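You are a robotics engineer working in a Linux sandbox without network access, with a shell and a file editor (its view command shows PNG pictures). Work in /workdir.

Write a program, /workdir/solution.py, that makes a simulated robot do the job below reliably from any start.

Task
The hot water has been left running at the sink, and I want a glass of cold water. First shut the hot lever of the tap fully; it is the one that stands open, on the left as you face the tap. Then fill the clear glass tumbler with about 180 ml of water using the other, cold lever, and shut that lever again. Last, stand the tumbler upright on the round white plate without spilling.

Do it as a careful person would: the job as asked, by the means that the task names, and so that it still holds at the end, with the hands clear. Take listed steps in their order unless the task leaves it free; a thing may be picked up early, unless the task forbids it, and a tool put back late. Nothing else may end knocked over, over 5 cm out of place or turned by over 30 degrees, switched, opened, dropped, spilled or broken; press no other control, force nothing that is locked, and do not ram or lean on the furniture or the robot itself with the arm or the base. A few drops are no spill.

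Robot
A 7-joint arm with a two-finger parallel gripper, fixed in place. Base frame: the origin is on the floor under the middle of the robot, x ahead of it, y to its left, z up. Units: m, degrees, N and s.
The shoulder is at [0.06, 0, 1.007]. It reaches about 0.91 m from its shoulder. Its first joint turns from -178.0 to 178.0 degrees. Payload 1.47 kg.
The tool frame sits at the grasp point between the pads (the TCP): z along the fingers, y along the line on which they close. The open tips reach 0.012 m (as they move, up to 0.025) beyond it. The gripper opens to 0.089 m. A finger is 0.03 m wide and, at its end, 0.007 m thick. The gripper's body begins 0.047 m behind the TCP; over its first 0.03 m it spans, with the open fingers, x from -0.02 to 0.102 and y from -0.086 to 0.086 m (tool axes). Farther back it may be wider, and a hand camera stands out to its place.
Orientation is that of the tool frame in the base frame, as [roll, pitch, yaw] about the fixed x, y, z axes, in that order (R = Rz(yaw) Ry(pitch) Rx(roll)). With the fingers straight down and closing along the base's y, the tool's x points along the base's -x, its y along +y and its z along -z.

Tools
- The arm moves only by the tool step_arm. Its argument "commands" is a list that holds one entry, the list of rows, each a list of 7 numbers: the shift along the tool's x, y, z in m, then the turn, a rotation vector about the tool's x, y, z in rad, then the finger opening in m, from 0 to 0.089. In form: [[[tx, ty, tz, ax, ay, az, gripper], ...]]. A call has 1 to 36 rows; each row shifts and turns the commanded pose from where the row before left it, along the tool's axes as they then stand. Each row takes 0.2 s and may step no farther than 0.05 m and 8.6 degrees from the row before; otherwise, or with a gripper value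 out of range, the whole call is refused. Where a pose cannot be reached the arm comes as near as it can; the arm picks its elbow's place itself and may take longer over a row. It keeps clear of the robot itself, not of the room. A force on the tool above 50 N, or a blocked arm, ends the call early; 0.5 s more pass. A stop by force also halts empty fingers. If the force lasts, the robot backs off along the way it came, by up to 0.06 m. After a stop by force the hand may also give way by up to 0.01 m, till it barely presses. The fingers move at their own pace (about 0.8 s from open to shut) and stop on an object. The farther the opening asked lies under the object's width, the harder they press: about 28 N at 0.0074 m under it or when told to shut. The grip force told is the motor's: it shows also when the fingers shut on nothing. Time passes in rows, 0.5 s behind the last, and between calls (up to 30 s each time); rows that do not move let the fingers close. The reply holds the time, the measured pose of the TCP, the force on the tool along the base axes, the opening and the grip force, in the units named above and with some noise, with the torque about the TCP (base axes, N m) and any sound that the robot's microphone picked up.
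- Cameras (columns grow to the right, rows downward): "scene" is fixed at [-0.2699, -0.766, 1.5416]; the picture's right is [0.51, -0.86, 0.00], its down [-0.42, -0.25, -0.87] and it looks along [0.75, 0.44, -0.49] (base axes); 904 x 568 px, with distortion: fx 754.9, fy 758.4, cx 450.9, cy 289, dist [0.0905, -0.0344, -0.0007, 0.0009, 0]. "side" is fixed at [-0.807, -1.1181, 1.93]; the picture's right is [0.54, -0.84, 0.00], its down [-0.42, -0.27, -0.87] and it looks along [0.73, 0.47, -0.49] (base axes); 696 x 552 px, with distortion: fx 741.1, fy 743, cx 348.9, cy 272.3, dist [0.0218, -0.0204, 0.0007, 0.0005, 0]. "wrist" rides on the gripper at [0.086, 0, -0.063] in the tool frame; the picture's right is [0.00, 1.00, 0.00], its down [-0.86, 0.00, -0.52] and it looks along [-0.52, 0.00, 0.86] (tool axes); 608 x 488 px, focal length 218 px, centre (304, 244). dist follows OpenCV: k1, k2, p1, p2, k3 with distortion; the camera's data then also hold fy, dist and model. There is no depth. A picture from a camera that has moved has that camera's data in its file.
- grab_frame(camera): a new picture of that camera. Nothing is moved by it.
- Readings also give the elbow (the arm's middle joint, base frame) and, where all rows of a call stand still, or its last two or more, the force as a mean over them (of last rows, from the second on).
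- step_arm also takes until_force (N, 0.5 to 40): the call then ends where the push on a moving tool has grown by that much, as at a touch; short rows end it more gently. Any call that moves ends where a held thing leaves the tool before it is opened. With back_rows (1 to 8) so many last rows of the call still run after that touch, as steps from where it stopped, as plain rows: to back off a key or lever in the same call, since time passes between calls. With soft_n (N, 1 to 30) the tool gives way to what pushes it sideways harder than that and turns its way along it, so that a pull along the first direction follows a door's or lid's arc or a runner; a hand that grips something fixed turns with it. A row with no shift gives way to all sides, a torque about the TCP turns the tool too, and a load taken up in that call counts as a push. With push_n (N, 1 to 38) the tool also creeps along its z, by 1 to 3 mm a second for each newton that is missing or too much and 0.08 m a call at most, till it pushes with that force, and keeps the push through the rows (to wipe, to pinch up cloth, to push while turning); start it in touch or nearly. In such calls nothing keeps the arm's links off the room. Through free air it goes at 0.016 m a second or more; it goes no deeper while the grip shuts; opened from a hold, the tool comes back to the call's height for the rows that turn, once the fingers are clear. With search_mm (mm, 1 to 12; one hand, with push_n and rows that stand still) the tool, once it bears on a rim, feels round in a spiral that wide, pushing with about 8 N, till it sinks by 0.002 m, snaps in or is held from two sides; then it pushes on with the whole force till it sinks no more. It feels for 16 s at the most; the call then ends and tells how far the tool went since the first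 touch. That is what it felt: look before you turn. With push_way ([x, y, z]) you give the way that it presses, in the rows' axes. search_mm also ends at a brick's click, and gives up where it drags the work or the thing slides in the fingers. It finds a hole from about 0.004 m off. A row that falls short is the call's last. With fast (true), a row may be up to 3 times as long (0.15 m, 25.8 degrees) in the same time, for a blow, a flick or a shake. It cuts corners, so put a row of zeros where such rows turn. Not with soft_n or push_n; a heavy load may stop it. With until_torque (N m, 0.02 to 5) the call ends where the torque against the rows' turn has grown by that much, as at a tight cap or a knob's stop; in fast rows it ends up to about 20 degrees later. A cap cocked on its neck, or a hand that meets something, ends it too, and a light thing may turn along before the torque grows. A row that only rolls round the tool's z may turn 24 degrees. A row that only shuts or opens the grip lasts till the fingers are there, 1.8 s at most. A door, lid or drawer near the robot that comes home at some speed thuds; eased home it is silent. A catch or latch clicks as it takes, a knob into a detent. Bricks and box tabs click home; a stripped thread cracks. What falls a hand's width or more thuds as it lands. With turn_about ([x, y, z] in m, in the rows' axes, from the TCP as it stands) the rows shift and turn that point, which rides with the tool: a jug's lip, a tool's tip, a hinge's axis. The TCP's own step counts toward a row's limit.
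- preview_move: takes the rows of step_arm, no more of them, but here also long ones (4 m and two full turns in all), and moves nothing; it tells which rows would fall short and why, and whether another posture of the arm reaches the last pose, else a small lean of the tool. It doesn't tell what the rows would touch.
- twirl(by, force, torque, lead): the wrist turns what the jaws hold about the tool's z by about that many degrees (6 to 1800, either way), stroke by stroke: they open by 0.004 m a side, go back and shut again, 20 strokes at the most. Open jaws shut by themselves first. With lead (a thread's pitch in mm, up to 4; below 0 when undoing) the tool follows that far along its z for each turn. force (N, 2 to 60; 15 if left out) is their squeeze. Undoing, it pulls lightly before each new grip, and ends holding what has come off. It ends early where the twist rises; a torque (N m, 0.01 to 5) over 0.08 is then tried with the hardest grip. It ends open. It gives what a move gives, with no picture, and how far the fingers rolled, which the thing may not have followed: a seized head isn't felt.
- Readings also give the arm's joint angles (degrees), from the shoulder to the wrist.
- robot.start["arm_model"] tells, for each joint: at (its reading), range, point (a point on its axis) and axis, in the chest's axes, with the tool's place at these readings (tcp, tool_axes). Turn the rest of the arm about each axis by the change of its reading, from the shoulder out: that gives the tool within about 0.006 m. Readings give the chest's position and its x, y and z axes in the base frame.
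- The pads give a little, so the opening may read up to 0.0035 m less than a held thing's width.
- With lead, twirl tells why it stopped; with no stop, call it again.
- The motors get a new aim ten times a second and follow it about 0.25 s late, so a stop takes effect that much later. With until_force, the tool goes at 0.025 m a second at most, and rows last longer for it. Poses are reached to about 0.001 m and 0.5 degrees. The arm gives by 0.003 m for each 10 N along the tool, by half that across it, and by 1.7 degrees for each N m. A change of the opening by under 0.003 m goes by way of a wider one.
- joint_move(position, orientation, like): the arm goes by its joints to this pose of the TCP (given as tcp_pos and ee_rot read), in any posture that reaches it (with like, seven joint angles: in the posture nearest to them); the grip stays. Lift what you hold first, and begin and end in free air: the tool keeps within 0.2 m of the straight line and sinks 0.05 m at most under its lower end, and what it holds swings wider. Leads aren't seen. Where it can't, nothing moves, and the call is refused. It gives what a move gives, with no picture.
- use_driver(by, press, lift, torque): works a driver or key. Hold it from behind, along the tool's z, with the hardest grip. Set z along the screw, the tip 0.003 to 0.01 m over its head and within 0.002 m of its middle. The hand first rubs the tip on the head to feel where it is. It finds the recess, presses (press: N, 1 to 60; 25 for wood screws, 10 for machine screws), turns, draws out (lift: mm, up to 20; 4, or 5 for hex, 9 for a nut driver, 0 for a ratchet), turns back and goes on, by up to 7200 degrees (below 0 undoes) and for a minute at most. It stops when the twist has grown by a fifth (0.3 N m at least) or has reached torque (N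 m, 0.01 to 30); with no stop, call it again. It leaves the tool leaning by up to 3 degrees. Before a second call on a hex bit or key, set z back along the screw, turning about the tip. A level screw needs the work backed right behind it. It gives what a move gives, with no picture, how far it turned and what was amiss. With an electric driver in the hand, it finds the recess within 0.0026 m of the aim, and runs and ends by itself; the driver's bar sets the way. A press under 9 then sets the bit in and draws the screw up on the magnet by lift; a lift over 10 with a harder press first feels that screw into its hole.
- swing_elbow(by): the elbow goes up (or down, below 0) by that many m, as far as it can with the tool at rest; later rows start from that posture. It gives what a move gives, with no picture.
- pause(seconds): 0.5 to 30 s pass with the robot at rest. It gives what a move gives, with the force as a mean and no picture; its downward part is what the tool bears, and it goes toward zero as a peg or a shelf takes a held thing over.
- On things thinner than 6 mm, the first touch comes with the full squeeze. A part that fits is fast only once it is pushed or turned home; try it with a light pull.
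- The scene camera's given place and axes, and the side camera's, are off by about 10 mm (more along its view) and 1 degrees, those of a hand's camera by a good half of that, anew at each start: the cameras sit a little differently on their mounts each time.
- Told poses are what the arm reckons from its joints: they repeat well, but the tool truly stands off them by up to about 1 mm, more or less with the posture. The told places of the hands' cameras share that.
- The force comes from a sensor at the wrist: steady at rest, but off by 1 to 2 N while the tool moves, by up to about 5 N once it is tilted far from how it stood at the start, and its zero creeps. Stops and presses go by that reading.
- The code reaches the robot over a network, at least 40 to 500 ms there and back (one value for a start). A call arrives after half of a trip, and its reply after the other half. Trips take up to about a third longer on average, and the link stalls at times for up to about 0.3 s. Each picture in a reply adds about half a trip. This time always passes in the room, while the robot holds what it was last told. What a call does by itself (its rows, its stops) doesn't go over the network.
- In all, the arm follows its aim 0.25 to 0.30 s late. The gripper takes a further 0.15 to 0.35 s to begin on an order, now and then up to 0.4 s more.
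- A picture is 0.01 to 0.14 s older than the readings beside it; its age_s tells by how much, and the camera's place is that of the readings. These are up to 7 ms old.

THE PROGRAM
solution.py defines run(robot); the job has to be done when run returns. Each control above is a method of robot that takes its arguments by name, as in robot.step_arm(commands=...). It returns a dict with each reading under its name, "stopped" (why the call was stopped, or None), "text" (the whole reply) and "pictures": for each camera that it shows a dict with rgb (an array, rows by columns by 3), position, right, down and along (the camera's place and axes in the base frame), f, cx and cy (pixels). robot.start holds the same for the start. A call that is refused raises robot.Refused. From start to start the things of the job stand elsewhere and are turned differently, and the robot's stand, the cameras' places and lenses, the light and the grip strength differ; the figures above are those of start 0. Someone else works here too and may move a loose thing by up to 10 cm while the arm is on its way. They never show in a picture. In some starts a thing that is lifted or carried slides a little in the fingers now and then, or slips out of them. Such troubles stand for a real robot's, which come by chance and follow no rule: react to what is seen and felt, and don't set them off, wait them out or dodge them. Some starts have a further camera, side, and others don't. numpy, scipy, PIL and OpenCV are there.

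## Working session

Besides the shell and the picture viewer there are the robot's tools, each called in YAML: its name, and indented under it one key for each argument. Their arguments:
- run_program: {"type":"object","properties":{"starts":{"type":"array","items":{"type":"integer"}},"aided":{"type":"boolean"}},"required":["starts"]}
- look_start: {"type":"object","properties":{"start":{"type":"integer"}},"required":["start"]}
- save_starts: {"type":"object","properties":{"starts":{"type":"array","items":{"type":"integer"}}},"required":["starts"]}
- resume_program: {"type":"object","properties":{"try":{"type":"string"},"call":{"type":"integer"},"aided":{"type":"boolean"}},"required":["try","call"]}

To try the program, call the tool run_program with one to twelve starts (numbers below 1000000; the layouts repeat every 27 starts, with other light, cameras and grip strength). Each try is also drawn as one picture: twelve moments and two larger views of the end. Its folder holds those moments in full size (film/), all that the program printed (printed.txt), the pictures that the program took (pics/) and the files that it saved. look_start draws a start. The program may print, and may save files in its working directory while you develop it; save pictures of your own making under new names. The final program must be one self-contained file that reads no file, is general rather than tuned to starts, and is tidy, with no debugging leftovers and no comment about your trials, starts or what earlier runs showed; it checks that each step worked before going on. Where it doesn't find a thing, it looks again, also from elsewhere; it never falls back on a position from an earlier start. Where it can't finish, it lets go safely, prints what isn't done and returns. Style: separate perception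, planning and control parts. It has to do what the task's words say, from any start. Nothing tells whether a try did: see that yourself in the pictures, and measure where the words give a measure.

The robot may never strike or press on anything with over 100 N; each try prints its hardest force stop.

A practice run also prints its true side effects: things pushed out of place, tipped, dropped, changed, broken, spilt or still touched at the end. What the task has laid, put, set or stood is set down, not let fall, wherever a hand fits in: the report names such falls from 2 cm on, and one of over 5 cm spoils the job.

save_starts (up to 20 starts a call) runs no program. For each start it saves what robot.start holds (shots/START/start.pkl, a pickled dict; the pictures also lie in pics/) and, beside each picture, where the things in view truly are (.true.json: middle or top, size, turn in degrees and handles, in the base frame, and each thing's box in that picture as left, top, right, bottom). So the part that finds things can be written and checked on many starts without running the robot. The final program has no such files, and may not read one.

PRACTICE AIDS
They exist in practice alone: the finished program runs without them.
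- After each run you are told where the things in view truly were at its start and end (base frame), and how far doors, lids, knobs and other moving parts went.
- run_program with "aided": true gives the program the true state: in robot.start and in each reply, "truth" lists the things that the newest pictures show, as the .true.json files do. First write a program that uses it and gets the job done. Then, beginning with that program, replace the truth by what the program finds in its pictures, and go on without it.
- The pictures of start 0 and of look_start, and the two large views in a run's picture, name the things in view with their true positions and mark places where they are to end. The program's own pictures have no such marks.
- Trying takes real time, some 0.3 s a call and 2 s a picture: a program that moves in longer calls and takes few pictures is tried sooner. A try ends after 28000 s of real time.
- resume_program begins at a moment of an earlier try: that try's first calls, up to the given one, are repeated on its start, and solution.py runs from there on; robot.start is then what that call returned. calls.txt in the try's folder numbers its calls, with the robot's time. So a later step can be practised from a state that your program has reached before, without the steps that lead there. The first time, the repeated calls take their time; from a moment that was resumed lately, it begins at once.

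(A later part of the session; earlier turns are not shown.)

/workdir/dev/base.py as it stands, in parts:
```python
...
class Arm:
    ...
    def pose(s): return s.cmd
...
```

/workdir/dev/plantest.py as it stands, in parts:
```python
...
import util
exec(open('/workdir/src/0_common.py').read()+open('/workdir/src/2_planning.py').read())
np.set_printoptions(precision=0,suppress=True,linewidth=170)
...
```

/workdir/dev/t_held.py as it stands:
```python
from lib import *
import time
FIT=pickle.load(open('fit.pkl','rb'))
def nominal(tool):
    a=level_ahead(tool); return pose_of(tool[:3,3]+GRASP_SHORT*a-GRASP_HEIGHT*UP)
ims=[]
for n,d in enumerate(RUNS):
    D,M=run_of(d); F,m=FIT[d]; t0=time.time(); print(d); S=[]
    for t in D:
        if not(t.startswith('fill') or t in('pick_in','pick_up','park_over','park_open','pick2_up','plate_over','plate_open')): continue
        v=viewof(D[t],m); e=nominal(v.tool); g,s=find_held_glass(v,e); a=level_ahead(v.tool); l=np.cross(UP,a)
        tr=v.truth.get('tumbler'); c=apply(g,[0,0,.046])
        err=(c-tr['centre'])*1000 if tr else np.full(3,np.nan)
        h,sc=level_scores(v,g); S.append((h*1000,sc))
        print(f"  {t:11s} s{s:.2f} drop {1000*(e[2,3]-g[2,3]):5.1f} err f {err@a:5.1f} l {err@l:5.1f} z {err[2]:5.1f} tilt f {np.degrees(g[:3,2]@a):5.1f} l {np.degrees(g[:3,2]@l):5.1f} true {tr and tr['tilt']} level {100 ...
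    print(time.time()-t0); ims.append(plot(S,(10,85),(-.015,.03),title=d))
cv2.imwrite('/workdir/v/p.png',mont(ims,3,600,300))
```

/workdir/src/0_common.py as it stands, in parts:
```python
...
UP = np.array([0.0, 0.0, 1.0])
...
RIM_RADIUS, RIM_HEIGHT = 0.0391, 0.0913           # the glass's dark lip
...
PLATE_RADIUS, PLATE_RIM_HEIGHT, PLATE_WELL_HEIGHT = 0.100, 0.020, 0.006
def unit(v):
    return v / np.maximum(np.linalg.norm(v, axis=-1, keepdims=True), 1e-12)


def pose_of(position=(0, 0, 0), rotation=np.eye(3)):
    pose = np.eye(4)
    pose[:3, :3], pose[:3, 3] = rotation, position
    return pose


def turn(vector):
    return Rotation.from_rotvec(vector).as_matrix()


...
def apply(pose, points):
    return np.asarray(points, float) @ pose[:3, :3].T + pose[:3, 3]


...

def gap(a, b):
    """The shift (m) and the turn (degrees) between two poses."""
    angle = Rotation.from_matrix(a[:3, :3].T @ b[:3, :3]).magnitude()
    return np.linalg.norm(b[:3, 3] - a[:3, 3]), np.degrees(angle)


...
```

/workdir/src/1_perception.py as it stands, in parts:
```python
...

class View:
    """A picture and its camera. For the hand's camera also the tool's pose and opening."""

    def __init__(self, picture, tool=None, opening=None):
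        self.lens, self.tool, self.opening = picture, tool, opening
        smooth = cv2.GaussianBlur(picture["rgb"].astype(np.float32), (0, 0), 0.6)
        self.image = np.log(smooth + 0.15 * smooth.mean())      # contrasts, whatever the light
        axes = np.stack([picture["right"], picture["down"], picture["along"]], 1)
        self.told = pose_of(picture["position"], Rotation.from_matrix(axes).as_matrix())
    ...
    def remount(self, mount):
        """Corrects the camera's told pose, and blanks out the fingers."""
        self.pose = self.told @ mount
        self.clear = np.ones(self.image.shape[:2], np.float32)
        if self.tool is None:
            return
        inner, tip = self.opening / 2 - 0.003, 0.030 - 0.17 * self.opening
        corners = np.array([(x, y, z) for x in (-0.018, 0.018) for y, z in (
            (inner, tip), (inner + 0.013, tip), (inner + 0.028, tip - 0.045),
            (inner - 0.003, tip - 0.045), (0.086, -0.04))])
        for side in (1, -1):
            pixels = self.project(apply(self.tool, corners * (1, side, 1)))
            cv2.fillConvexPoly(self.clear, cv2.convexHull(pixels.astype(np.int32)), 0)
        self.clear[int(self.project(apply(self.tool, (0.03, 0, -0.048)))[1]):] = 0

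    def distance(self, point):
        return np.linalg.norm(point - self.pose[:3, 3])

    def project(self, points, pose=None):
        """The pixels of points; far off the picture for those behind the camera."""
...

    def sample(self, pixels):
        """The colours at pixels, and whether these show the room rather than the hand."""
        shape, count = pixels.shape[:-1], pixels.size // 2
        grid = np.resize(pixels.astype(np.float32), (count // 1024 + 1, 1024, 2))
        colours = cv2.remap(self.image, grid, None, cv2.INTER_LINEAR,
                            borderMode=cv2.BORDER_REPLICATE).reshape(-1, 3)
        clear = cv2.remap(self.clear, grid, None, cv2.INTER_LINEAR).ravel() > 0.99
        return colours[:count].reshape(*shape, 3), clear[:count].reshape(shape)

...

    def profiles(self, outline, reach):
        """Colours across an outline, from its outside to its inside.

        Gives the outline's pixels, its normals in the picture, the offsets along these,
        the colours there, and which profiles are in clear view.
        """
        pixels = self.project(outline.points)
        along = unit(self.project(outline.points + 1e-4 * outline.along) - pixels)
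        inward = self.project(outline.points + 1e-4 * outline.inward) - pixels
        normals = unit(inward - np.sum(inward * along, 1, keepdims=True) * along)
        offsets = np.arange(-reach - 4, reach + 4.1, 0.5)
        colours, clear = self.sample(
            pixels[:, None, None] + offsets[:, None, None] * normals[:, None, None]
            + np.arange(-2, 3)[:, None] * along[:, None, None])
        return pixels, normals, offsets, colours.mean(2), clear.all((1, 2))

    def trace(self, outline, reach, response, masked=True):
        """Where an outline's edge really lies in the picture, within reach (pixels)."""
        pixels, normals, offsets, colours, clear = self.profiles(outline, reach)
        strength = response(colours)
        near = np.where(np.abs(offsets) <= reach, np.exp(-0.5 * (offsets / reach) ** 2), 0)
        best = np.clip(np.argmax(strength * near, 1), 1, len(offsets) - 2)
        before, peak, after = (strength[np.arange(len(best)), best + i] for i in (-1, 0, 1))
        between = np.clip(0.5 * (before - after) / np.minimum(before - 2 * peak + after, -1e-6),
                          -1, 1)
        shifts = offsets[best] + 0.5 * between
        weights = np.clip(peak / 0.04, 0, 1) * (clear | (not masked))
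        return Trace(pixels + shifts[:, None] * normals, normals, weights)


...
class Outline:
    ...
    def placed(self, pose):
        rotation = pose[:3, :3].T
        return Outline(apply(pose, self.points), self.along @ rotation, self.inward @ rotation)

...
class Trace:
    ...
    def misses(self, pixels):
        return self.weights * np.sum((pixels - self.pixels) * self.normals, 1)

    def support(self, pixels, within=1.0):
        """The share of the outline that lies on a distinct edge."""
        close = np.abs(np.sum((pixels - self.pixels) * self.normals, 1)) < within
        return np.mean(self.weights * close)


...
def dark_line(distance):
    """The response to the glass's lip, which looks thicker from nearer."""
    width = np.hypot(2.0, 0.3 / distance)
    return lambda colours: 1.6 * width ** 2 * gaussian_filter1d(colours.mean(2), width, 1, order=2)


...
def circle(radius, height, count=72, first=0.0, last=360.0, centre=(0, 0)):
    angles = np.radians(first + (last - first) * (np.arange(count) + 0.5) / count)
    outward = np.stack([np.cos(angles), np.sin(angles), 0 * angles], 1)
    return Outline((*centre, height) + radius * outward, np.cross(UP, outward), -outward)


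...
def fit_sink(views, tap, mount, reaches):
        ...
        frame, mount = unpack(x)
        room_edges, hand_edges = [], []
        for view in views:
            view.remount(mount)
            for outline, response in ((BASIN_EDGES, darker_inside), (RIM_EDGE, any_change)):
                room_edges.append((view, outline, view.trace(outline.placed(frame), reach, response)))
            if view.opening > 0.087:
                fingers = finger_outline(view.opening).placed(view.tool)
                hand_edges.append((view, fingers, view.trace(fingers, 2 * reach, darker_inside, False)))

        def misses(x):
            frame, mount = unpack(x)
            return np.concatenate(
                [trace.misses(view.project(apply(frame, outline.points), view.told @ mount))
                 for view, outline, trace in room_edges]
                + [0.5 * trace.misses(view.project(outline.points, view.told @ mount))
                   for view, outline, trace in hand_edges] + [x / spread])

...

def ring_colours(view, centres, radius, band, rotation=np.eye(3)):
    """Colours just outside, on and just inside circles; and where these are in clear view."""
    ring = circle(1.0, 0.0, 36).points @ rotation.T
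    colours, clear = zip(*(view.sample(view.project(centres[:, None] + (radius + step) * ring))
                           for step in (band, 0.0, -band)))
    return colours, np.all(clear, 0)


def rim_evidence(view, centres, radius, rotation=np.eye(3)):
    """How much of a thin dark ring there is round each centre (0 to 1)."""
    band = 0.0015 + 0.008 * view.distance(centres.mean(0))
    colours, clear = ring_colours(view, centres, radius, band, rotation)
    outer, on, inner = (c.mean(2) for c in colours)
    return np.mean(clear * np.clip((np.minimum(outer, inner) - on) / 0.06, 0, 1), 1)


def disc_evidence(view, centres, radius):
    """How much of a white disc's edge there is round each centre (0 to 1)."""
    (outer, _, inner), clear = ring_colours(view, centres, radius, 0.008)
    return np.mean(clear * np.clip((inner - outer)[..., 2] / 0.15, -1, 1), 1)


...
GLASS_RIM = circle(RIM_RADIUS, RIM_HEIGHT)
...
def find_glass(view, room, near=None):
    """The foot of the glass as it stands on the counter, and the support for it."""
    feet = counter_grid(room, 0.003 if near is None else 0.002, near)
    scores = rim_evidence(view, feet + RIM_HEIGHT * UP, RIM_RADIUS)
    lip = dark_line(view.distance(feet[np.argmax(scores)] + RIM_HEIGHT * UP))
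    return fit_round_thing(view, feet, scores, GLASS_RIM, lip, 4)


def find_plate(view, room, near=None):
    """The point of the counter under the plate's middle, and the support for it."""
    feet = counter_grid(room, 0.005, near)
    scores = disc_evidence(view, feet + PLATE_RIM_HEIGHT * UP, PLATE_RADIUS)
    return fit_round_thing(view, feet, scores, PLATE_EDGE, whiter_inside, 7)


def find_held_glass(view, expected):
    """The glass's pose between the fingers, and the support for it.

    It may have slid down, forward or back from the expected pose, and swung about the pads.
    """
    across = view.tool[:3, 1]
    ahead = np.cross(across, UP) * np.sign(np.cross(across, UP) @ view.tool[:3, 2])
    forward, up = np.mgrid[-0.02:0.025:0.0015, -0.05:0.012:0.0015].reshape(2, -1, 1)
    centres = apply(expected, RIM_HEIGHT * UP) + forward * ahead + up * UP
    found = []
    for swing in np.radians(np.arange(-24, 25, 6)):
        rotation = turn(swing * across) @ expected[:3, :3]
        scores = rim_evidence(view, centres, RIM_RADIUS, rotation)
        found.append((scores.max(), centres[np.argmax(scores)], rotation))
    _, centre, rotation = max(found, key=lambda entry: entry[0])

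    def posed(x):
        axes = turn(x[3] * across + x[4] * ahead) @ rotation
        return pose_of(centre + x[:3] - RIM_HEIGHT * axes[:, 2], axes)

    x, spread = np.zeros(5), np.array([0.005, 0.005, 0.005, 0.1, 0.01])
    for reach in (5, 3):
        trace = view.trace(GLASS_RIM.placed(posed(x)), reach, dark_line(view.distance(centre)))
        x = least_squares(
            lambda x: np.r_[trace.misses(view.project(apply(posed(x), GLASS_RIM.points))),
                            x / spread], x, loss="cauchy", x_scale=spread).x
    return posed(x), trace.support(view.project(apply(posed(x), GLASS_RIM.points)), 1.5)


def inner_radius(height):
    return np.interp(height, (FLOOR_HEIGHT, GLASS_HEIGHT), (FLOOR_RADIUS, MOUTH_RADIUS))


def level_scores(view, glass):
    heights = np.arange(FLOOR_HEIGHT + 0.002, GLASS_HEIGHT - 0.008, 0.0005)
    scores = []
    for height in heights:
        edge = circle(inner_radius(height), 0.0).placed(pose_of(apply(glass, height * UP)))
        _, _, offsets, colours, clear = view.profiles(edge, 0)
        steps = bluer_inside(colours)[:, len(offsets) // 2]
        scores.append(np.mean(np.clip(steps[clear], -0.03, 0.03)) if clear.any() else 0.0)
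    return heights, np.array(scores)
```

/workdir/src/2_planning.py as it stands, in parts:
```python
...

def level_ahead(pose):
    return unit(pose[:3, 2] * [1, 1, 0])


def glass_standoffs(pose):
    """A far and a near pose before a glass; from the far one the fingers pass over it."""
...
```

View /workdir/v/p.png

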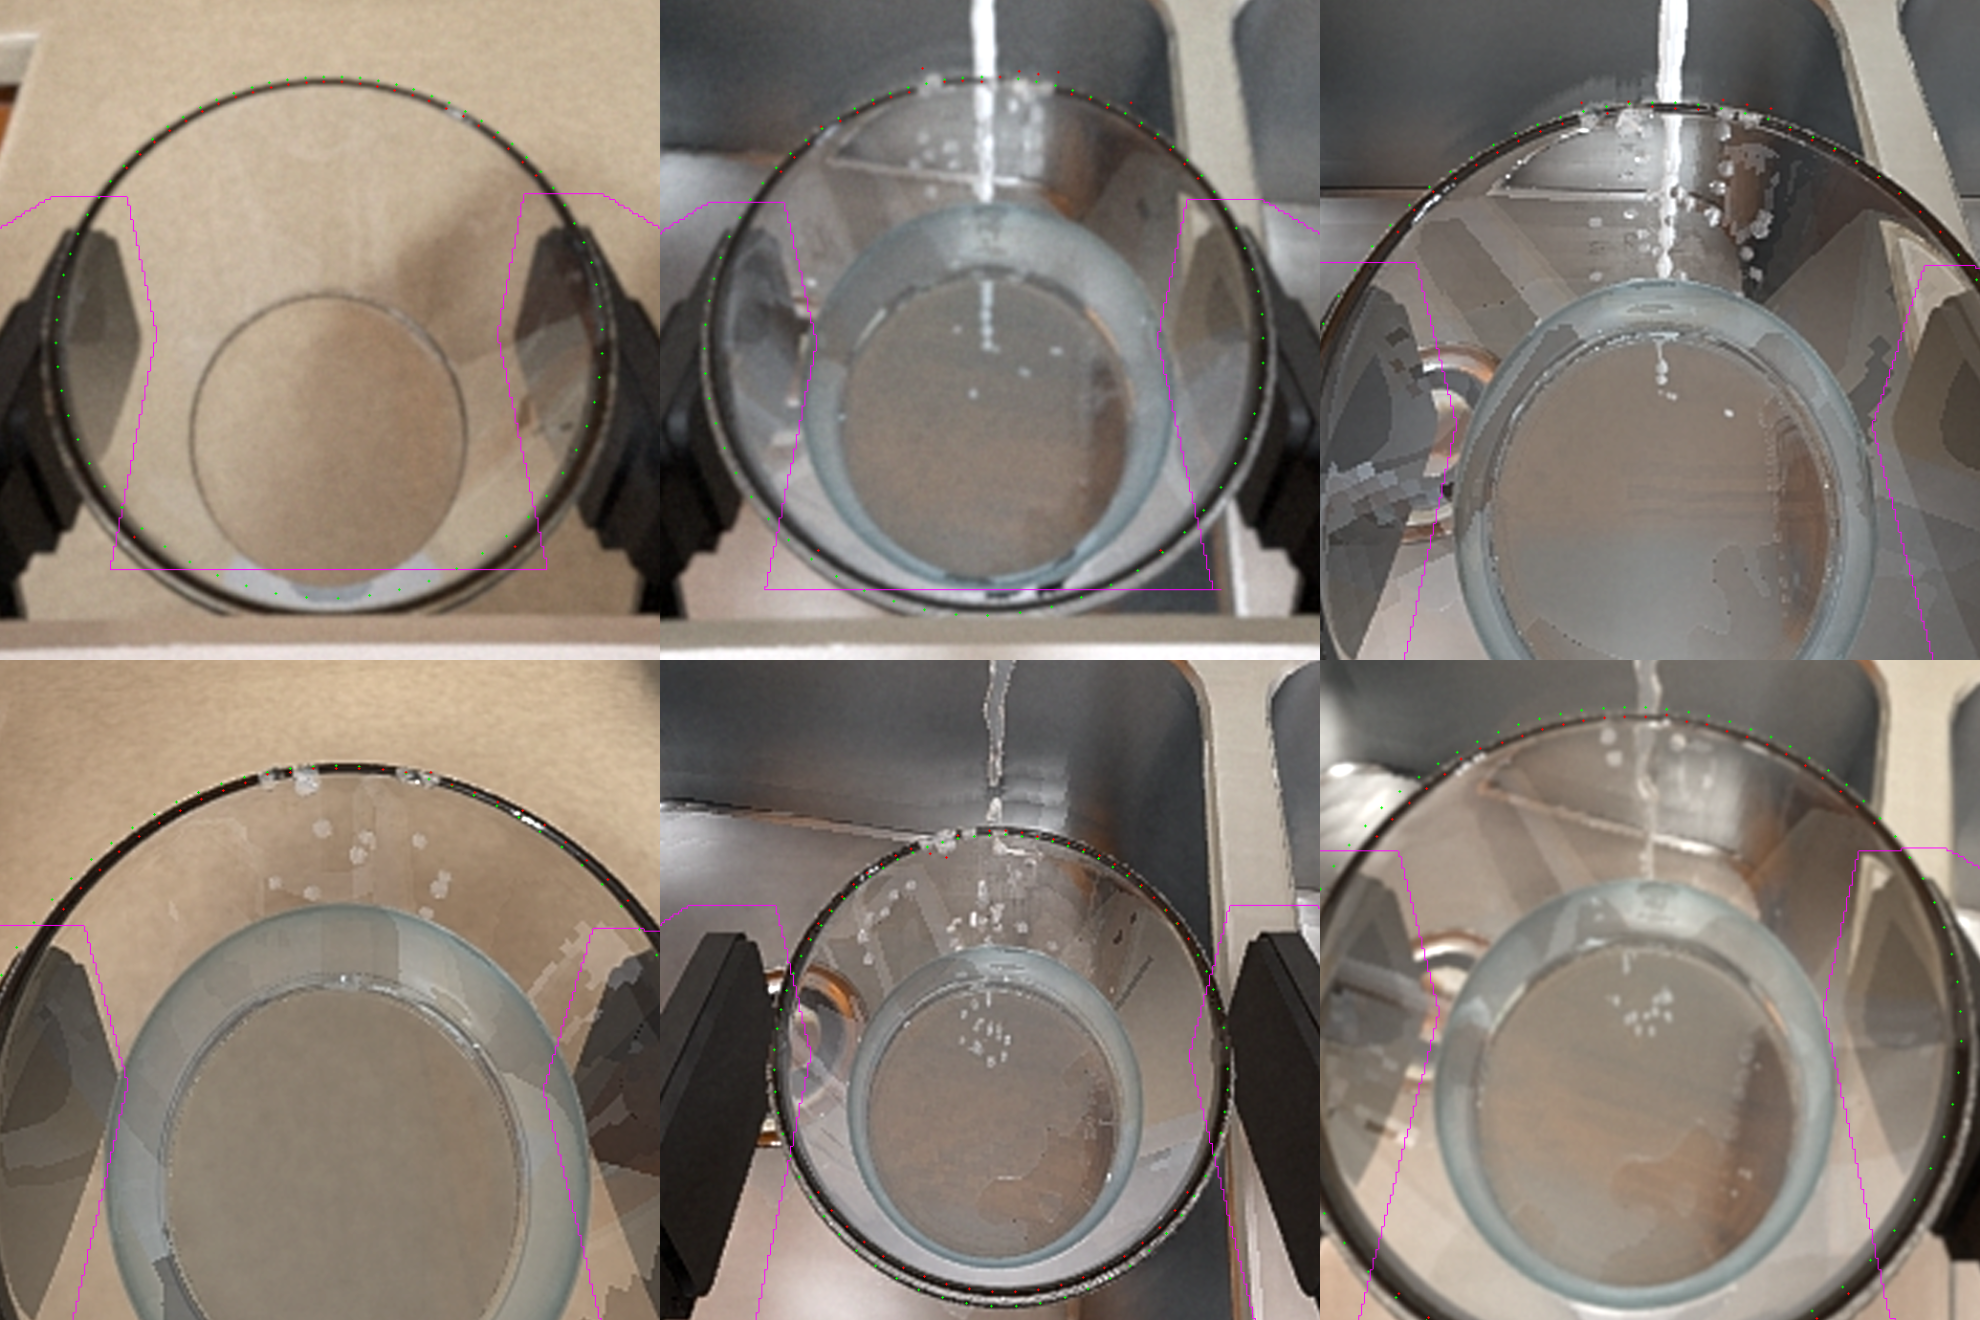

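```bash
cd /workdir; python3 - <<'E'
p='src/1_perception.py'; s=open(p).read()
s=s.replace('''        """Corrects the camera's told pose, and blanks out the fingers."""
        self.pose = self.told @ mount
        self.clear = np.ones(self.image.shape[:2], np.float32)''','''        """Corrects the camera's told pose, and marks what each pixel shows."""
        self.pose = self.told @ mount
        self.shows = np.full(self.image.shape[:2], ROOM, np.float32)''')
s=s.replace("cv2.fillConvexPoly(self.clear, cv2.convexHull(pixels.astype(np.int32)), 0)","cv2.fillConvexPoly(self.shows, cv2.convexHull(pixels.astype(np.int32)), FINGERS)")
s=s.replace("self.clear[int(self.project(apply(self.tool, (0.03, 0, -0.048)))[1]):] = 0","self.shows[int(self.project(apply(self.tool, (0.03, 0, -0.0495)))[1]):] = NOTHING")
s=s.replace('''    def sample(self, pixels):
        """The colours at pixels, and whether these show the room rather than the hand."""''','''    def sample(self, pixels, over=ROOM):
        """The colours at pixels, and whether these show the room (or else the fingers)."""''')
s=s.replace("clear = cv2.remap(self.clear, grid, None, cv2.INTER_LINEAR).ravel() > 0.99","clear = cv2.remap(self.shows, grid, None, cv2.INTER_NEAREST).ravel() >= over")
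s=s.replace("def profiles(self, outline, reach):","def profiles(self, outline, reach, over):")
s=s.replace("* along[:, None, None])\n","* along[:, None, None], over)\n")
s=s.replace("response, masked=True):","response, over=ROOM):").replace("self.profiles(outline, reach)","self.profiles(outline, reach, over)")
s=s.replace("np.clip(peak / 0.04, 0, 1) * (clear | (not masked))","np.clip(peak / 0.04, 0, 1) * clear")
s=s.replace("2 * reach, darker_inside, False)","2 * reach, darker_inside, NOTHING)")
s=s.replace("class View:","NOTHING, FINGERS, ROOM = range(3)\n\n\nclass View:")
s=s.replace('''def ring_colours(view, centres, radius, band, rotation=np.eye(3)):
    """Colours just outside, on and just inside circles; and where these are in clear view."""
    ring = circle(1.0, 0.0, 36).points @ rotation.T
    colours, clear = zip(*(view.sample(view.project(centres[:, None] + (radius + step) * ring))
''','''def ring_colours(view, centres, radius, band, over):
    """Colours just outside, on and just inside level circles; and where these are in view."""
    ring = circle(1.0, 0.0, 36).points
    colours, clear = zip(*(view.sample(view.project(centres[:, None] + (radius + step) * ring), over)
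''')
s=s.replace("def rim_evidence(view, centres, radius, rotation=np.eye(3)):","def rim_evidence(view, centres, over=ROOM):").replace("ring_colours(view, centres, radius, band, rotation)","ring_colours(view, centres, RIM_RADIUS, band, over)")
s=s.replace("ring_colours(view, centres, radius, 0.008)","ring_colours(view, centres, PLATE_RADIUS, 0.008, ROOM)").replace("def disc_evidence(view, centres, radius):","def disc_evidence(view, centres):")
s=s.replace("* UP, RIM_RADIUS)","* UP)").replace("* UP, PLATE_RADIUS)","* UP)")
i=s.index("def find_held_glass"); j=s.index("def inner_radius")
s=s[:i]+'''def find_held_glass(view):
    """The glass's pose between the fingers, wherever it has slid to, and the support for it."""
    across, ahead = view.tool[:3, 1], level_ahead(view.tool)
    forward, up = np.mgrid[-0.015:0.025:0.001, -0.03:0.035:0.001].reshape(2, -1, 1)
    centres = view.tool[:3, 3] + forward * ahead + up * UP
    scores = rim_evidence(view, centres, FINGERS)
    rings = scores > 0.6 * scores.max()
    highest = rings & (up[:, 0] > up[rings].max(initial=-1) - 0.008)    # not the water's edge
    centre = centres[np.argmax(scores * highest)]

    def posed(x):
        axes = turn(x[3] * across + x[4] * ahead)
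        return pose_of(centre + x[:3] - RIM_HEIGHT * axes[:, 2], axes)

    x, spread = np.zeros(5), np.array([0.005, 0.005, 0.005, 0.03, 0.005])
    lip = dark_line(view.distance(centre))
    for reach in (6, 4):
        trace = view.trace(GLASS_RIM.placed(posed(x)), reach, lip, FINGERS)
        x = least_squares(
            lambda x: np.r_[trace.misses(view.project(apply(posed(x), GLASS_RIM.points))),
                            x / spread], x, loss="cauchy", x_scale=spread).x
    return posed(x), trace.support(view.project(apply(posed(x), GLASS_RIM.points)), 1.5)


'''+s[j:]
s=s.replace("view.profiles(edge, 0)","view.profiles(edge, 0, FINGERS)")
open(p,'w').write(s)
p='src/2_planning.py'; s=open(p).read()
blk='''def level_ahead(pose):
    return unit(pose[:3, 2] * [1, 1, 0])


'''
s=s.replace(blk,''); open(p,'w').write(s)
p='src/0_common.py'; s=open(p).read()
s=s.replace("def gap(a, b):",blk+"def gap(a, b):"); open(p,'w').write(s)
E
cd dev; sed -i 's/find_held_glass(v,e)/find_held_glass(v)/' t_held.py; python3 t_held.py | grep -v "_open" | cut -c1-130
```

```text
006_start16
  pick_in     s0.29 drop  -6.5 err f  -5.6 l  -0.6 z   6.0 tilt f  -1.4 l   0.0 true 0 level 82.0 0.0024
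  pick_up     s0.65 drop   0.4 err f   0.3 l  -1.4 z  -0.8 tilt f   0.1 l  -0.0 true 0 level 32.0 0.0033
  fill0       s0.78 drop   0.5 err f   0.1 l  -1.2 z  -1.5 tilt f  -1.5 l  -0.2 true 0 level 66.5 0.0014
  fill1       s0.72 drop   0.5 err f   0.4 l  -0.6 z  -0.9 tilt f  -1.4 l  -0.2 true 0 level 28.5 0.0125
  fill2       s0.69 drop   0.4 err f   0.1 l  -0.9 z  -0.9 tilt f  -1.6 l  -0.2 true 0 level 43.5 0.0136
  fill3       s0.68 drop   0.4 err f   0.1 l  -0.9 z  -0.6 tilt f  -1.7 l  -0.2 true 0 level 57.5 0.0213
  park_over   s0.55 drop  -1.4 err f  -1.3 l  -2.7 z   0.9 tilt f  -0.2 l   3.4 true 0 level 55.5 0.0225
  pick2_up    s0.65 drop   0.6 err f  -0.5 l  -1.9 z  -0.1 tilt f  -0.1 l  -0.1 true 0 level 56.5 0.0297
  plate_over  s0.78 drop   0.9 err f   0.1 l  -1.5 z  -0.9 tilt f  -2.7 l  -1.6 true 0 level 57.0 0.0261
1.1854839324951172
006_start3
  pick_in     s1.00 drop   1.2 err f   1.8 l   0.6 z  -1.2 tilt f  -0.3 l  -0.5 true 0 level 83.0 0.0011
  pick_up     s0.96 drop   1.1 err f   1.5 l  -0.4 z  -1.3 tilt f  -0.0 l  -0.4 true 0 level 12.0 0.0013
  fill0       s1.00 drop   0.9 err f   1.1 l   1.1 z  -1.1 tilt f  -0.2 l  -0.3 true 0 level 83.0 -0.0006
  fill1       s0.94 drop   0.9 err f   1.0 l   1.4 z  -0.4 tilt f  -0.2 l  -0.5 true 0 level 27.5 0.0193
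  fill2       s0.96 drop   0.9 err f   0.9 l   1.3 z  -0.4 tilt f  -0.1 l  -0.5 true 0 level 39.5 0.0257
  fill3       s0.95 drop   1.0 err f   1.0 l   1.0 z  -1.4 tilt f  -0.0 l  -0.5 true 0 level 51.0 0.0276
  fill4       s0.94 drop   1.1 err f   1.6 l   0.6 z  -1.4 tilt f  -0.0 l  -0.4 true 0 level 62.5 0.0267
  park_over   s0.96 drop   1.3 err f   2.1 l  -0.4 z  -1.7 tilt f  -0.4 l  -0.3 true 0 level 63.0 0.0283
  pick2_up    s0.93 drop   1.4 err f   2.1 l  -0.6 z  -0.7 tilt f  -0.4 l  -0.2 true 0 level 63.0 0.0276
  plate_over  s0.97 drop   1.2 err f   2.3 l  -0.4 z  -0.5 tilt f  -0.6 l  -0.2 true 0 level 62.5 0.0255
1.193800926208496
007_start0
  pick_in     s0.85 drop   1.6 err f  -0.1 l   0.1 z  -1.2 tilt f  -1.1 l  -0.5 true 0 level 62.0 0.0003
  pick_up     s0.79 drop   1.4 err f  -0.8 l   0.2 z  -0.5 tilt f  -0.9 l  -0.2 true 0 level 79.5 0.0001
  fill0       s0.88 drop   1.4 err f   1.6 l   0.5 z  -1.4 tilt f  -0.5 l  -1.1 true 1 level 78.0 -0.0008
  fill1       s0.85 drop   1.3 err f   1.0 l  -0.2 z  -1.0 tilt f  -0.5 l  -1.0 true 1 level 28.5 0.0125
  fill2       s0.84 drop   1.3 err f   0.8 l   0.4 z  -1.5 tilt f  -0.1 l  -1.2 true 1 level 42.0 0.0217
  fill3       s0.83 drop   1.5 err f   0.8 l   0.2 z  -1.8 tilt f  -0.2 l  -1.2 true 1 level 54.5 0.0237
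  park_over   s0.85 drop   1.4 err f   0.2 l  -0.2 z  -1.2 tilt f  -0.6 l  -0.6 true 0 level 54.5 0.0251
  pick2_up    s0.81 drop   1.3 err f   0.4 l  -0.1 z  -1.3 tilt f  -1.2 l  -0.1 true 0 level 54.0 0.0234
  plate_over  s0.82 drop   1.3 err f   0.9 l   0.2 z  -2.1 tilt f  -1.5 l  -0.1 true 0 level 54.0 0.0171
1.0714373588562012
007_start11
  pick_in     s0.96 drop   1.7 err f   0.5 l   0.5 z  -1.4 tilt f  -0.9 l  -0.3 true 0 level 82.0 0.0012
  pick_up     s0.93 drop   1.8 err f   0.8 l   0.2 z  -1.3 tilt f  -0.8 l  -0.3 true 0 level 83.0 0.0024
  fill0       s0.99 drop   1.6 err f   1.5 l  -0.4 z  -0.9 tilt f  -0.7 l  -0.2 true 0 level 39.5 0.0020
  fill1       s0.97 drop   1.7 err f   0.3 l  -0.4 z  -1.8 tilt f  -0.5 l  -0.2 true 0 level 27.0 0.0148
  fill2       s0.97 drop   1.6 err f   1.3 l  -0.6 z  -0.8 tilt f  -0.3 l  -0.2 true 0 level 39.0 0.0268
  fill3       s0.97 drop   1.6 err f   0.5 l  -0.9 z  -0.8 tilt f  -0.4 l  -0.2 true 0 level 50.5 0.0274
  fill4       s0.94 drop   1.7 err f   0.3 l  -0.3 z  -0.9 tilt f  -0.4 l  -0.1 true 0 level 61.5 0.0276
  park_over   s0.94 drop   1.7 err f  -0.1 l  -0.5 z  -1.8 tilt f  -0.7 l  -0.1 true 0 level 62.0 0.0273
  pick2_up    s0.94 drop   1.6 err f   0.3 l   0.6 z  -2.2 tilt f  -1.1 l  -0.1 true 0 level 62.0 0.0268
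  plate_over  s1.00 drop   1.2 err f   0.5 l   0.4 z  -1.9 tilt f  -0.7 l  -0.1 true 0 level 61.5 0.0243
1.2051692008972168
007_start13
  pick_in     s0.50 drop  -4.4 err f   5.1 l   1.6 z   2.4 tilt f -15.3 l  -0.0 true 0 level 69.0 0.0036
  pick_up     s0.96 drop   0.4 err f   2.5 l   1.1 z  -0.8 tilt f  -0.3 l  -0.5 true 0 level 12.0 0.0027
  fill0       s0.97 drop   0.5 err f   0.8 l   1.4 z  -0.3 tilt f  -0.1 l  -1.2 true 0 level 53.0 0.0004
  fill1       s0.92 drop   0.5 err f   0.7 l   1.6 z  -0.4 tilt f   0.3 l  -1.1 true 0 level 29.0 0.0204
  fill2       s0.93 drop   0.5 err f   1.2 l   1.4 z  -0.6 tilt f   0.2 l  -1.1 true 0 level 41.5 0.0254
  fill3       s0.93 drop   0.6 err f   0.9 l   1.5 z  -0.5 tilt f   0.1 l  -1.1 true 0 level 54.0 0.0263
  fill4       s0.93 drop   0.7 err f   1.3 l   2.0 z  -0.6 tilt f   0.0 l  -1.1 true 0 level 66.5 0.0250
  park_over   s0.97 drop   1.0 err f   2.7 l   1.4 z  -1.2 tilt f  -0.4 l  -0.6 true 0 level 66.5 0.0273
  pick2_up    s0.97 drop   1.0 err f   2.6 l   1.7 z  -0.8 tilt f  -0.5 l  -0.4 true 0 level 66.5 0.0275
  plate_over  s0.99 drop   1.1 err f   2.1 l   1.7 z  -1.8 tilt f  -0.9 l  -0.2 true 0 level 66.5 0.0190
1.25600004196167
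007_start2
  pick_in     s0.96 drop   1.3 err f   0.2 l  -0.8 z  -1.1 tilt f  -0.4 l  -0.3 true 0 level 59.5 0.0020
  pick_up     s0.93 drop   1.2 err f   0.0 l  -0.7 z  -0.6 tilt f  -0.1 l  -0.1 true 0 level 78.0 0.0014
  fill0       s0.18 drop  -1.8 err f 123.8 l  85.7 z 216.8 tilt f  -0.3 l   0.0 true 87 level 71.5 0.0039
0.3055136203765869
007_start20
  pick_in     s0.99 drop   1.7 err f  -0.6 l  -0.0 z  -1.4 tilt f  -0.4 l  -0.7 true 0 level 60.5 0.0009
  pick_up     s0.96 drop   2.0 err f  -0.6 l  -0.6 z  -2.0 tilt f  -0.4 l  -0.5 true 0 level 76.5 0.0004
  fill0       s0.96 drop   2.1 err f   0.8 l  -0.3 z  -1.4 tilt f  -0.9 l  -0.2 true 0 level 56.0 0.0017
  fill1       s0.94 drop   2.4 err f   0.2 l  -1.0 z  -2.1 tilt f  -0.8 l  -0.2 true 0 level 25.5 0.0108
  fill2       s0.94 drop   2.4 err f   0.3 l  -1.1 z  -1.5 tilt f  -0.6 l  -0.3 true 0 level 36.5 0.0219
  fill3       s0.96 drop   2.4 err f  -0.1 l  -0.6 z  -2.2 tilt f  -0.5 l  -0.3 true 0 level 47.5 0.0247
  fill4       s0.94 drop   2.3 err f  -0.3 l  -0.9 z  -1.3 tilt f  -0.5 l  -0.3 true 0 level 57.5 0.0262
  park_over   s0.95 drop   2.2 err f  -0.2 l  -0.8 z  -1.7 tilt f  -0.2 l  -0.7 true 0 level 57.5 0.0277
  pick2_up    s0.97 drop   1.5 err f  -0.4 l  -0.3 z  -1.7 tilt f  -0.7 l  -0.5 true 0 level 57.5 0.0274
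  plate_over  s0.97 drop   1.4 err f   0.7 l  -1.1 z  -2.1 tilt f  -0.6 l  -0.2 true 0 level 57.5 0.0217
1.2648718357086182
007_start22
  pick_in     s0.35 drop  -5.1 err f  -7.1 l  -0.3 z   5.1 tilt f   0.1 l   0.2 true 0 level 68.0 0.0028
  pick_up     s0.90 drop   1.3 err f  -1.3 l  -1.4 z  -1.5 tilt f  -1.2 l  -1.6 true 0 level 50.0 0.0019
  fill0       s0.99 drop   1.3 err f  -0.7 l  -2.5 z  -1.6 tilt f  -0.6 l  -0.2 true 0 level 38.0 0.0017
  fill1       s0.97 drop   1.2 err f  -0.9 l  -2.5 z  -1.6 tilt f  -0.5 l  -0.4 true 0 level 31.0 0.0215
  fill2       s0.93 drop   1.2 err f  -0.9 l  -2.4 z  -0.8 tilt f  -0.5 l  -0.4 true 0 level 46.0 0.0266
  fill3       s0.95 drop   1.2 err f  -0.4 l  -2.0 z  -0.8 tilt f  -0.6 l  -0.3 true 0 level 60.5 0.0289
  park_over   s0.94 drop   1.4 err f  -0.2 l  -2.3 z  -1.2 tilt f  -0.5 l  -0.7 true 0 level 60.5 0.0298
  pick2_up    s0.94 drop   1.2 err f  -1.2 l  -1.9 z  -1.3 tilt f  -0.7 l  -0.4 true 0 level 60.5 0.0297
  plate_over  s0.99 drop   1.1 err f  -0.9 l  -3.6 z  -1.4 tilt f  -0.8 l  -0.2 true 0 level 60.0 0.0265
1.1434848308563232
007_start24
  pick_in     s0.99 drop   0.4 err f   1.1 l  -0.1 z  -0.4 tilt f  -0.5 l  -1.4 true 0 level 16.0 0.0009
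  pick_up     s0.92 drop   0.3 err f   0.7 l  -0.2 z  -0.7 tilt f  -0.2 l  -0.9 true 0 level 14.5 0.0067
  fill0       s1.00 drop   0.8 err f   1.3 l   0.2 z  -0.8 tilt f  -1.1 l  -0.3 true 0 level 55.0 0.0017
  fill1       s0.99 drop   0.9 err f   1.0 l   0.4 z  -1.0 tilt f  -0.9 l  -0.3 true 0 level 26.0 0.0112
  fill2       s0.99 drop   1.0 err f   1.3 l   0.5 z  -1.2 tilt f  -0.8 l  -0.3 true 0 level 37.5 0.0189
  fill3       s0.98 drop   0.9 err f   1.6 l   0.4 z  -0.6 tilt f  -0.9 l  -0.5 true 0 level 48.5 0.0210
  fill4       s0.97 drop   0.9 err f   1.4 l   0.5 z  -0.4 tilt f  -0.8 l  -0.6 true 0 level 59.5 0.0247
  park_over   s0.99 drop   0.4 err f   1.4 l  -0.4 z  -0.1 tilt f  -0.3 l  -0.8 true 0 level 59.0 0.0298
  pick2_up    s0.99 drop   0.4 err f   0.3 l  -0.6 z  -0.8 tilt f  -0.1 l  -0.7 true 0 level 59.0 0.0298
  plate_over  s1.00 drop   0.3 err f   0.7 l   0.1 z  -0.8 tilt f   0.2 l  -1.1 true 0 level 58.5 0.0290
1.2718963623046875
007_start5
  pick_in     s0.92 drop   1.8 err f   2.0 l  -1.0 z  -1.4 tilt f  -0.8 l  -0.3 true 0 level 12.5 -0.0006
  pick_up     s0.92 drop   1.2 err f   1.5 l  -1.7 z  -0.8 tilt f  -0.4 l  -0.2 true 0 level 12.0 0.0053
  fill0       s0.93 drop  36.2 err f   2.1 l  -0.3 z  -1.8 tilt f  -1.5 l  -0.6 true 1 level 65.5 -0.0020
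  fill1       s0.91 drop  36.4 err f   1.5 l  -0.6 z  -1.9 tilt f  -1.0 l  -0.5 true 1 level 27.0 0.0169
  fill2       s0.89 drop  41.7 err f   2.2 l  -0.7 z  -2.5 tilt f   0.6 l  -1.2 true 2 level 39.0 0.0134
  fill3       s0.82 drop  41.8 err f   2.1 l  -0.1 z  -2.5 tilt f   0.4 l  -1.3 true 2 level 51.0 0.0137
  fill4       s0.83 drop  42.1 err f   2.3 l   0.1 z  -2.3 tilt f   0.6 l  -1.3 true 2 level 62.5 0.0171
  fill5       s0.83 drop  42.5 err f   3.1 l  -0.1 z  -2.8 tilt f   0.2 l  -1.4 true 2 level 74.0 0.0158
  fill6       s0.80 drop  44.4 err f   3.1 l  -1.1 z  -5.3 tilt f   1.9 l  -0.1 true 2 level 83.5 0.0053
  park_over   s0.32 drop   4.1 err f  11.4 l -51.8 z 207.3 tilt f  -1.2 l  -0.1 true 0 level 18.5 0.0040
  pick2_up    s0.30 drop -11.9 err f  17.3 l   0.8 z 216.7 tilt f  -3.6 l   0.0 true 0 level 12.0 -0.0000
  plate_over  s0.45 drop   2.7 err f 525.6 l 125.6 z 208.6 tilt f   0.8 l  -0.0 true 0 level 82.5 0.0042
1.5282740592956543
007_start7
  pick_in     s0.93 drop   0.6 err f   1.1 l   2.3 z  -0.1 tilt f  -0.5 l  -2.0 true 0 level 37.5 0.0005
  pick_up     s0.88 drop   0.6 err f   1.1 l   2.2 z  -0.2 tilt f  -0.2 l  -1.4 true 0 level 15.0 0.0036
  fill0       s0.97 drop  34.5 err f   1.0 l   1.4 z  -1.3 tilt f  -1.3 l  -2.1 true 2 level 71.5 0.0017
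  fill1       s0.94 drop  34.4 err f   1.7 l   1.0 z  -1.3 tilt f  -1.1 l  -1.8 true 2 level 25.0 0.0237
  fill2       s0.96 drop  35.3 err f   1.1 l   1.0 z  -1.2 tilt f   0.2 l  -1.5 true 1 level 34.0 0.0252
  fill3       s0.96 drop  34.8 err f   1.3 l   1.0 z  -0.5 tilt f   0.1 l  -1.6 true 1 level 44.0 0.0264
  fill4       s0.94 drop  35.0 err f   2.0 l   1.3 z  -1.1 tilt f   0.2 l  -1.6 true 1 level 52.5 0.0270
  fill5       s0.92 drop  37.7 err f   2.1 l   1.3 z  -1.4 tilt f   3.0 l  -0.2 true 3 level 62.0 0.0241
  fill6       s0.92 drop  38.4 err f   2.6 l   0.6 z  -1.8 tilt f   2.4 l  -0.2 true 3 level 71.0 0.0211
  park_over   s0.12 drop -10.5 err f  19.4 l   1.8 z  38.7 tilt f  -0.0 l  -0.0 true 56 level 12.0 0.0050
  pick2_up    s0.15 drop  -0.4 err f  -0.4 l  -2.2 z  24.7 tilt f   0.0 l   0.0 true 87 level 77.5 0.0016
  plate_over  s0.49 drop  -5.1 err f 232.0 l -188.6 z  54.3 tilt f  -1.2 l  -0.0 true 87 level 81.0 0.0026
1.4854156970977783
007_start9
  pick_in     s1.00 drop   0.4 err f   0.7 l   1.6 z  -0.4 tilt f  -1.0 l  -0.7 true 0 level 58.5 0.0006
  pick_up     s0.96 drop   0.8 err f   0.7 l   1.5 z  -0.1 tilt f  -0.7 l  -0.6 true 0 level 50.0 0.0007
  fill0       s0.97 drop   0.4 err f   0.5 l   0.6 z   0.4 tilt f  -0.5 l  -0.1 true 0 level 45.5 0.0019
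  fill1       s0.99 drop   0.6 err f   0.5 l   0.5 z  -0.1 tilt f  -0.4 l  -0.2 true 0 level 24.5 0.0177
  fill2       s0.98 drop   0.6 err f   0.5 l   0.1 z  -0.9 tilt f  -0.4 l  -0.2 true 0 level 33.5 0.0230
  fill3       s1.00 drop   0.7 err f   0.5 l  -0.0 z  -0.3 tilt f  -0.5 l  -0.2 true 0 level 42.5 0.0243
  fill4       s0.97 drop   0.7 err f   0.7 l   0.2 z  -0.3 tilt f  -0.3 l  -0.2 true 0 level 51.5 0.0265
  fill5       s0.96 drop   0.7 err f   0.2 l   0.2 z  -1.0 tilt f  -0.1 l  -0.2 true 0 level 59.5 0.0264
  park_over   s0.48 drop  -4.2 err f   1.5 l   0.9 z   3.8 tilt f -12.0 l  -0.0 true 0 level 56.0 0.0264
  pick2_up    s0.28 drop -11.2 err f  -9.2 l   0.4 z  11.8 tilt f  -1.8 l   0.0 true 0 level 63.0 0.0095
  plate_over  s0.97 drop   0.4 err f   1.2 l   0.7 z  -0.9 tilt f  -1.2 l  -0.2 true 0 level 59.5 0.0205
1.3804516792297363
```

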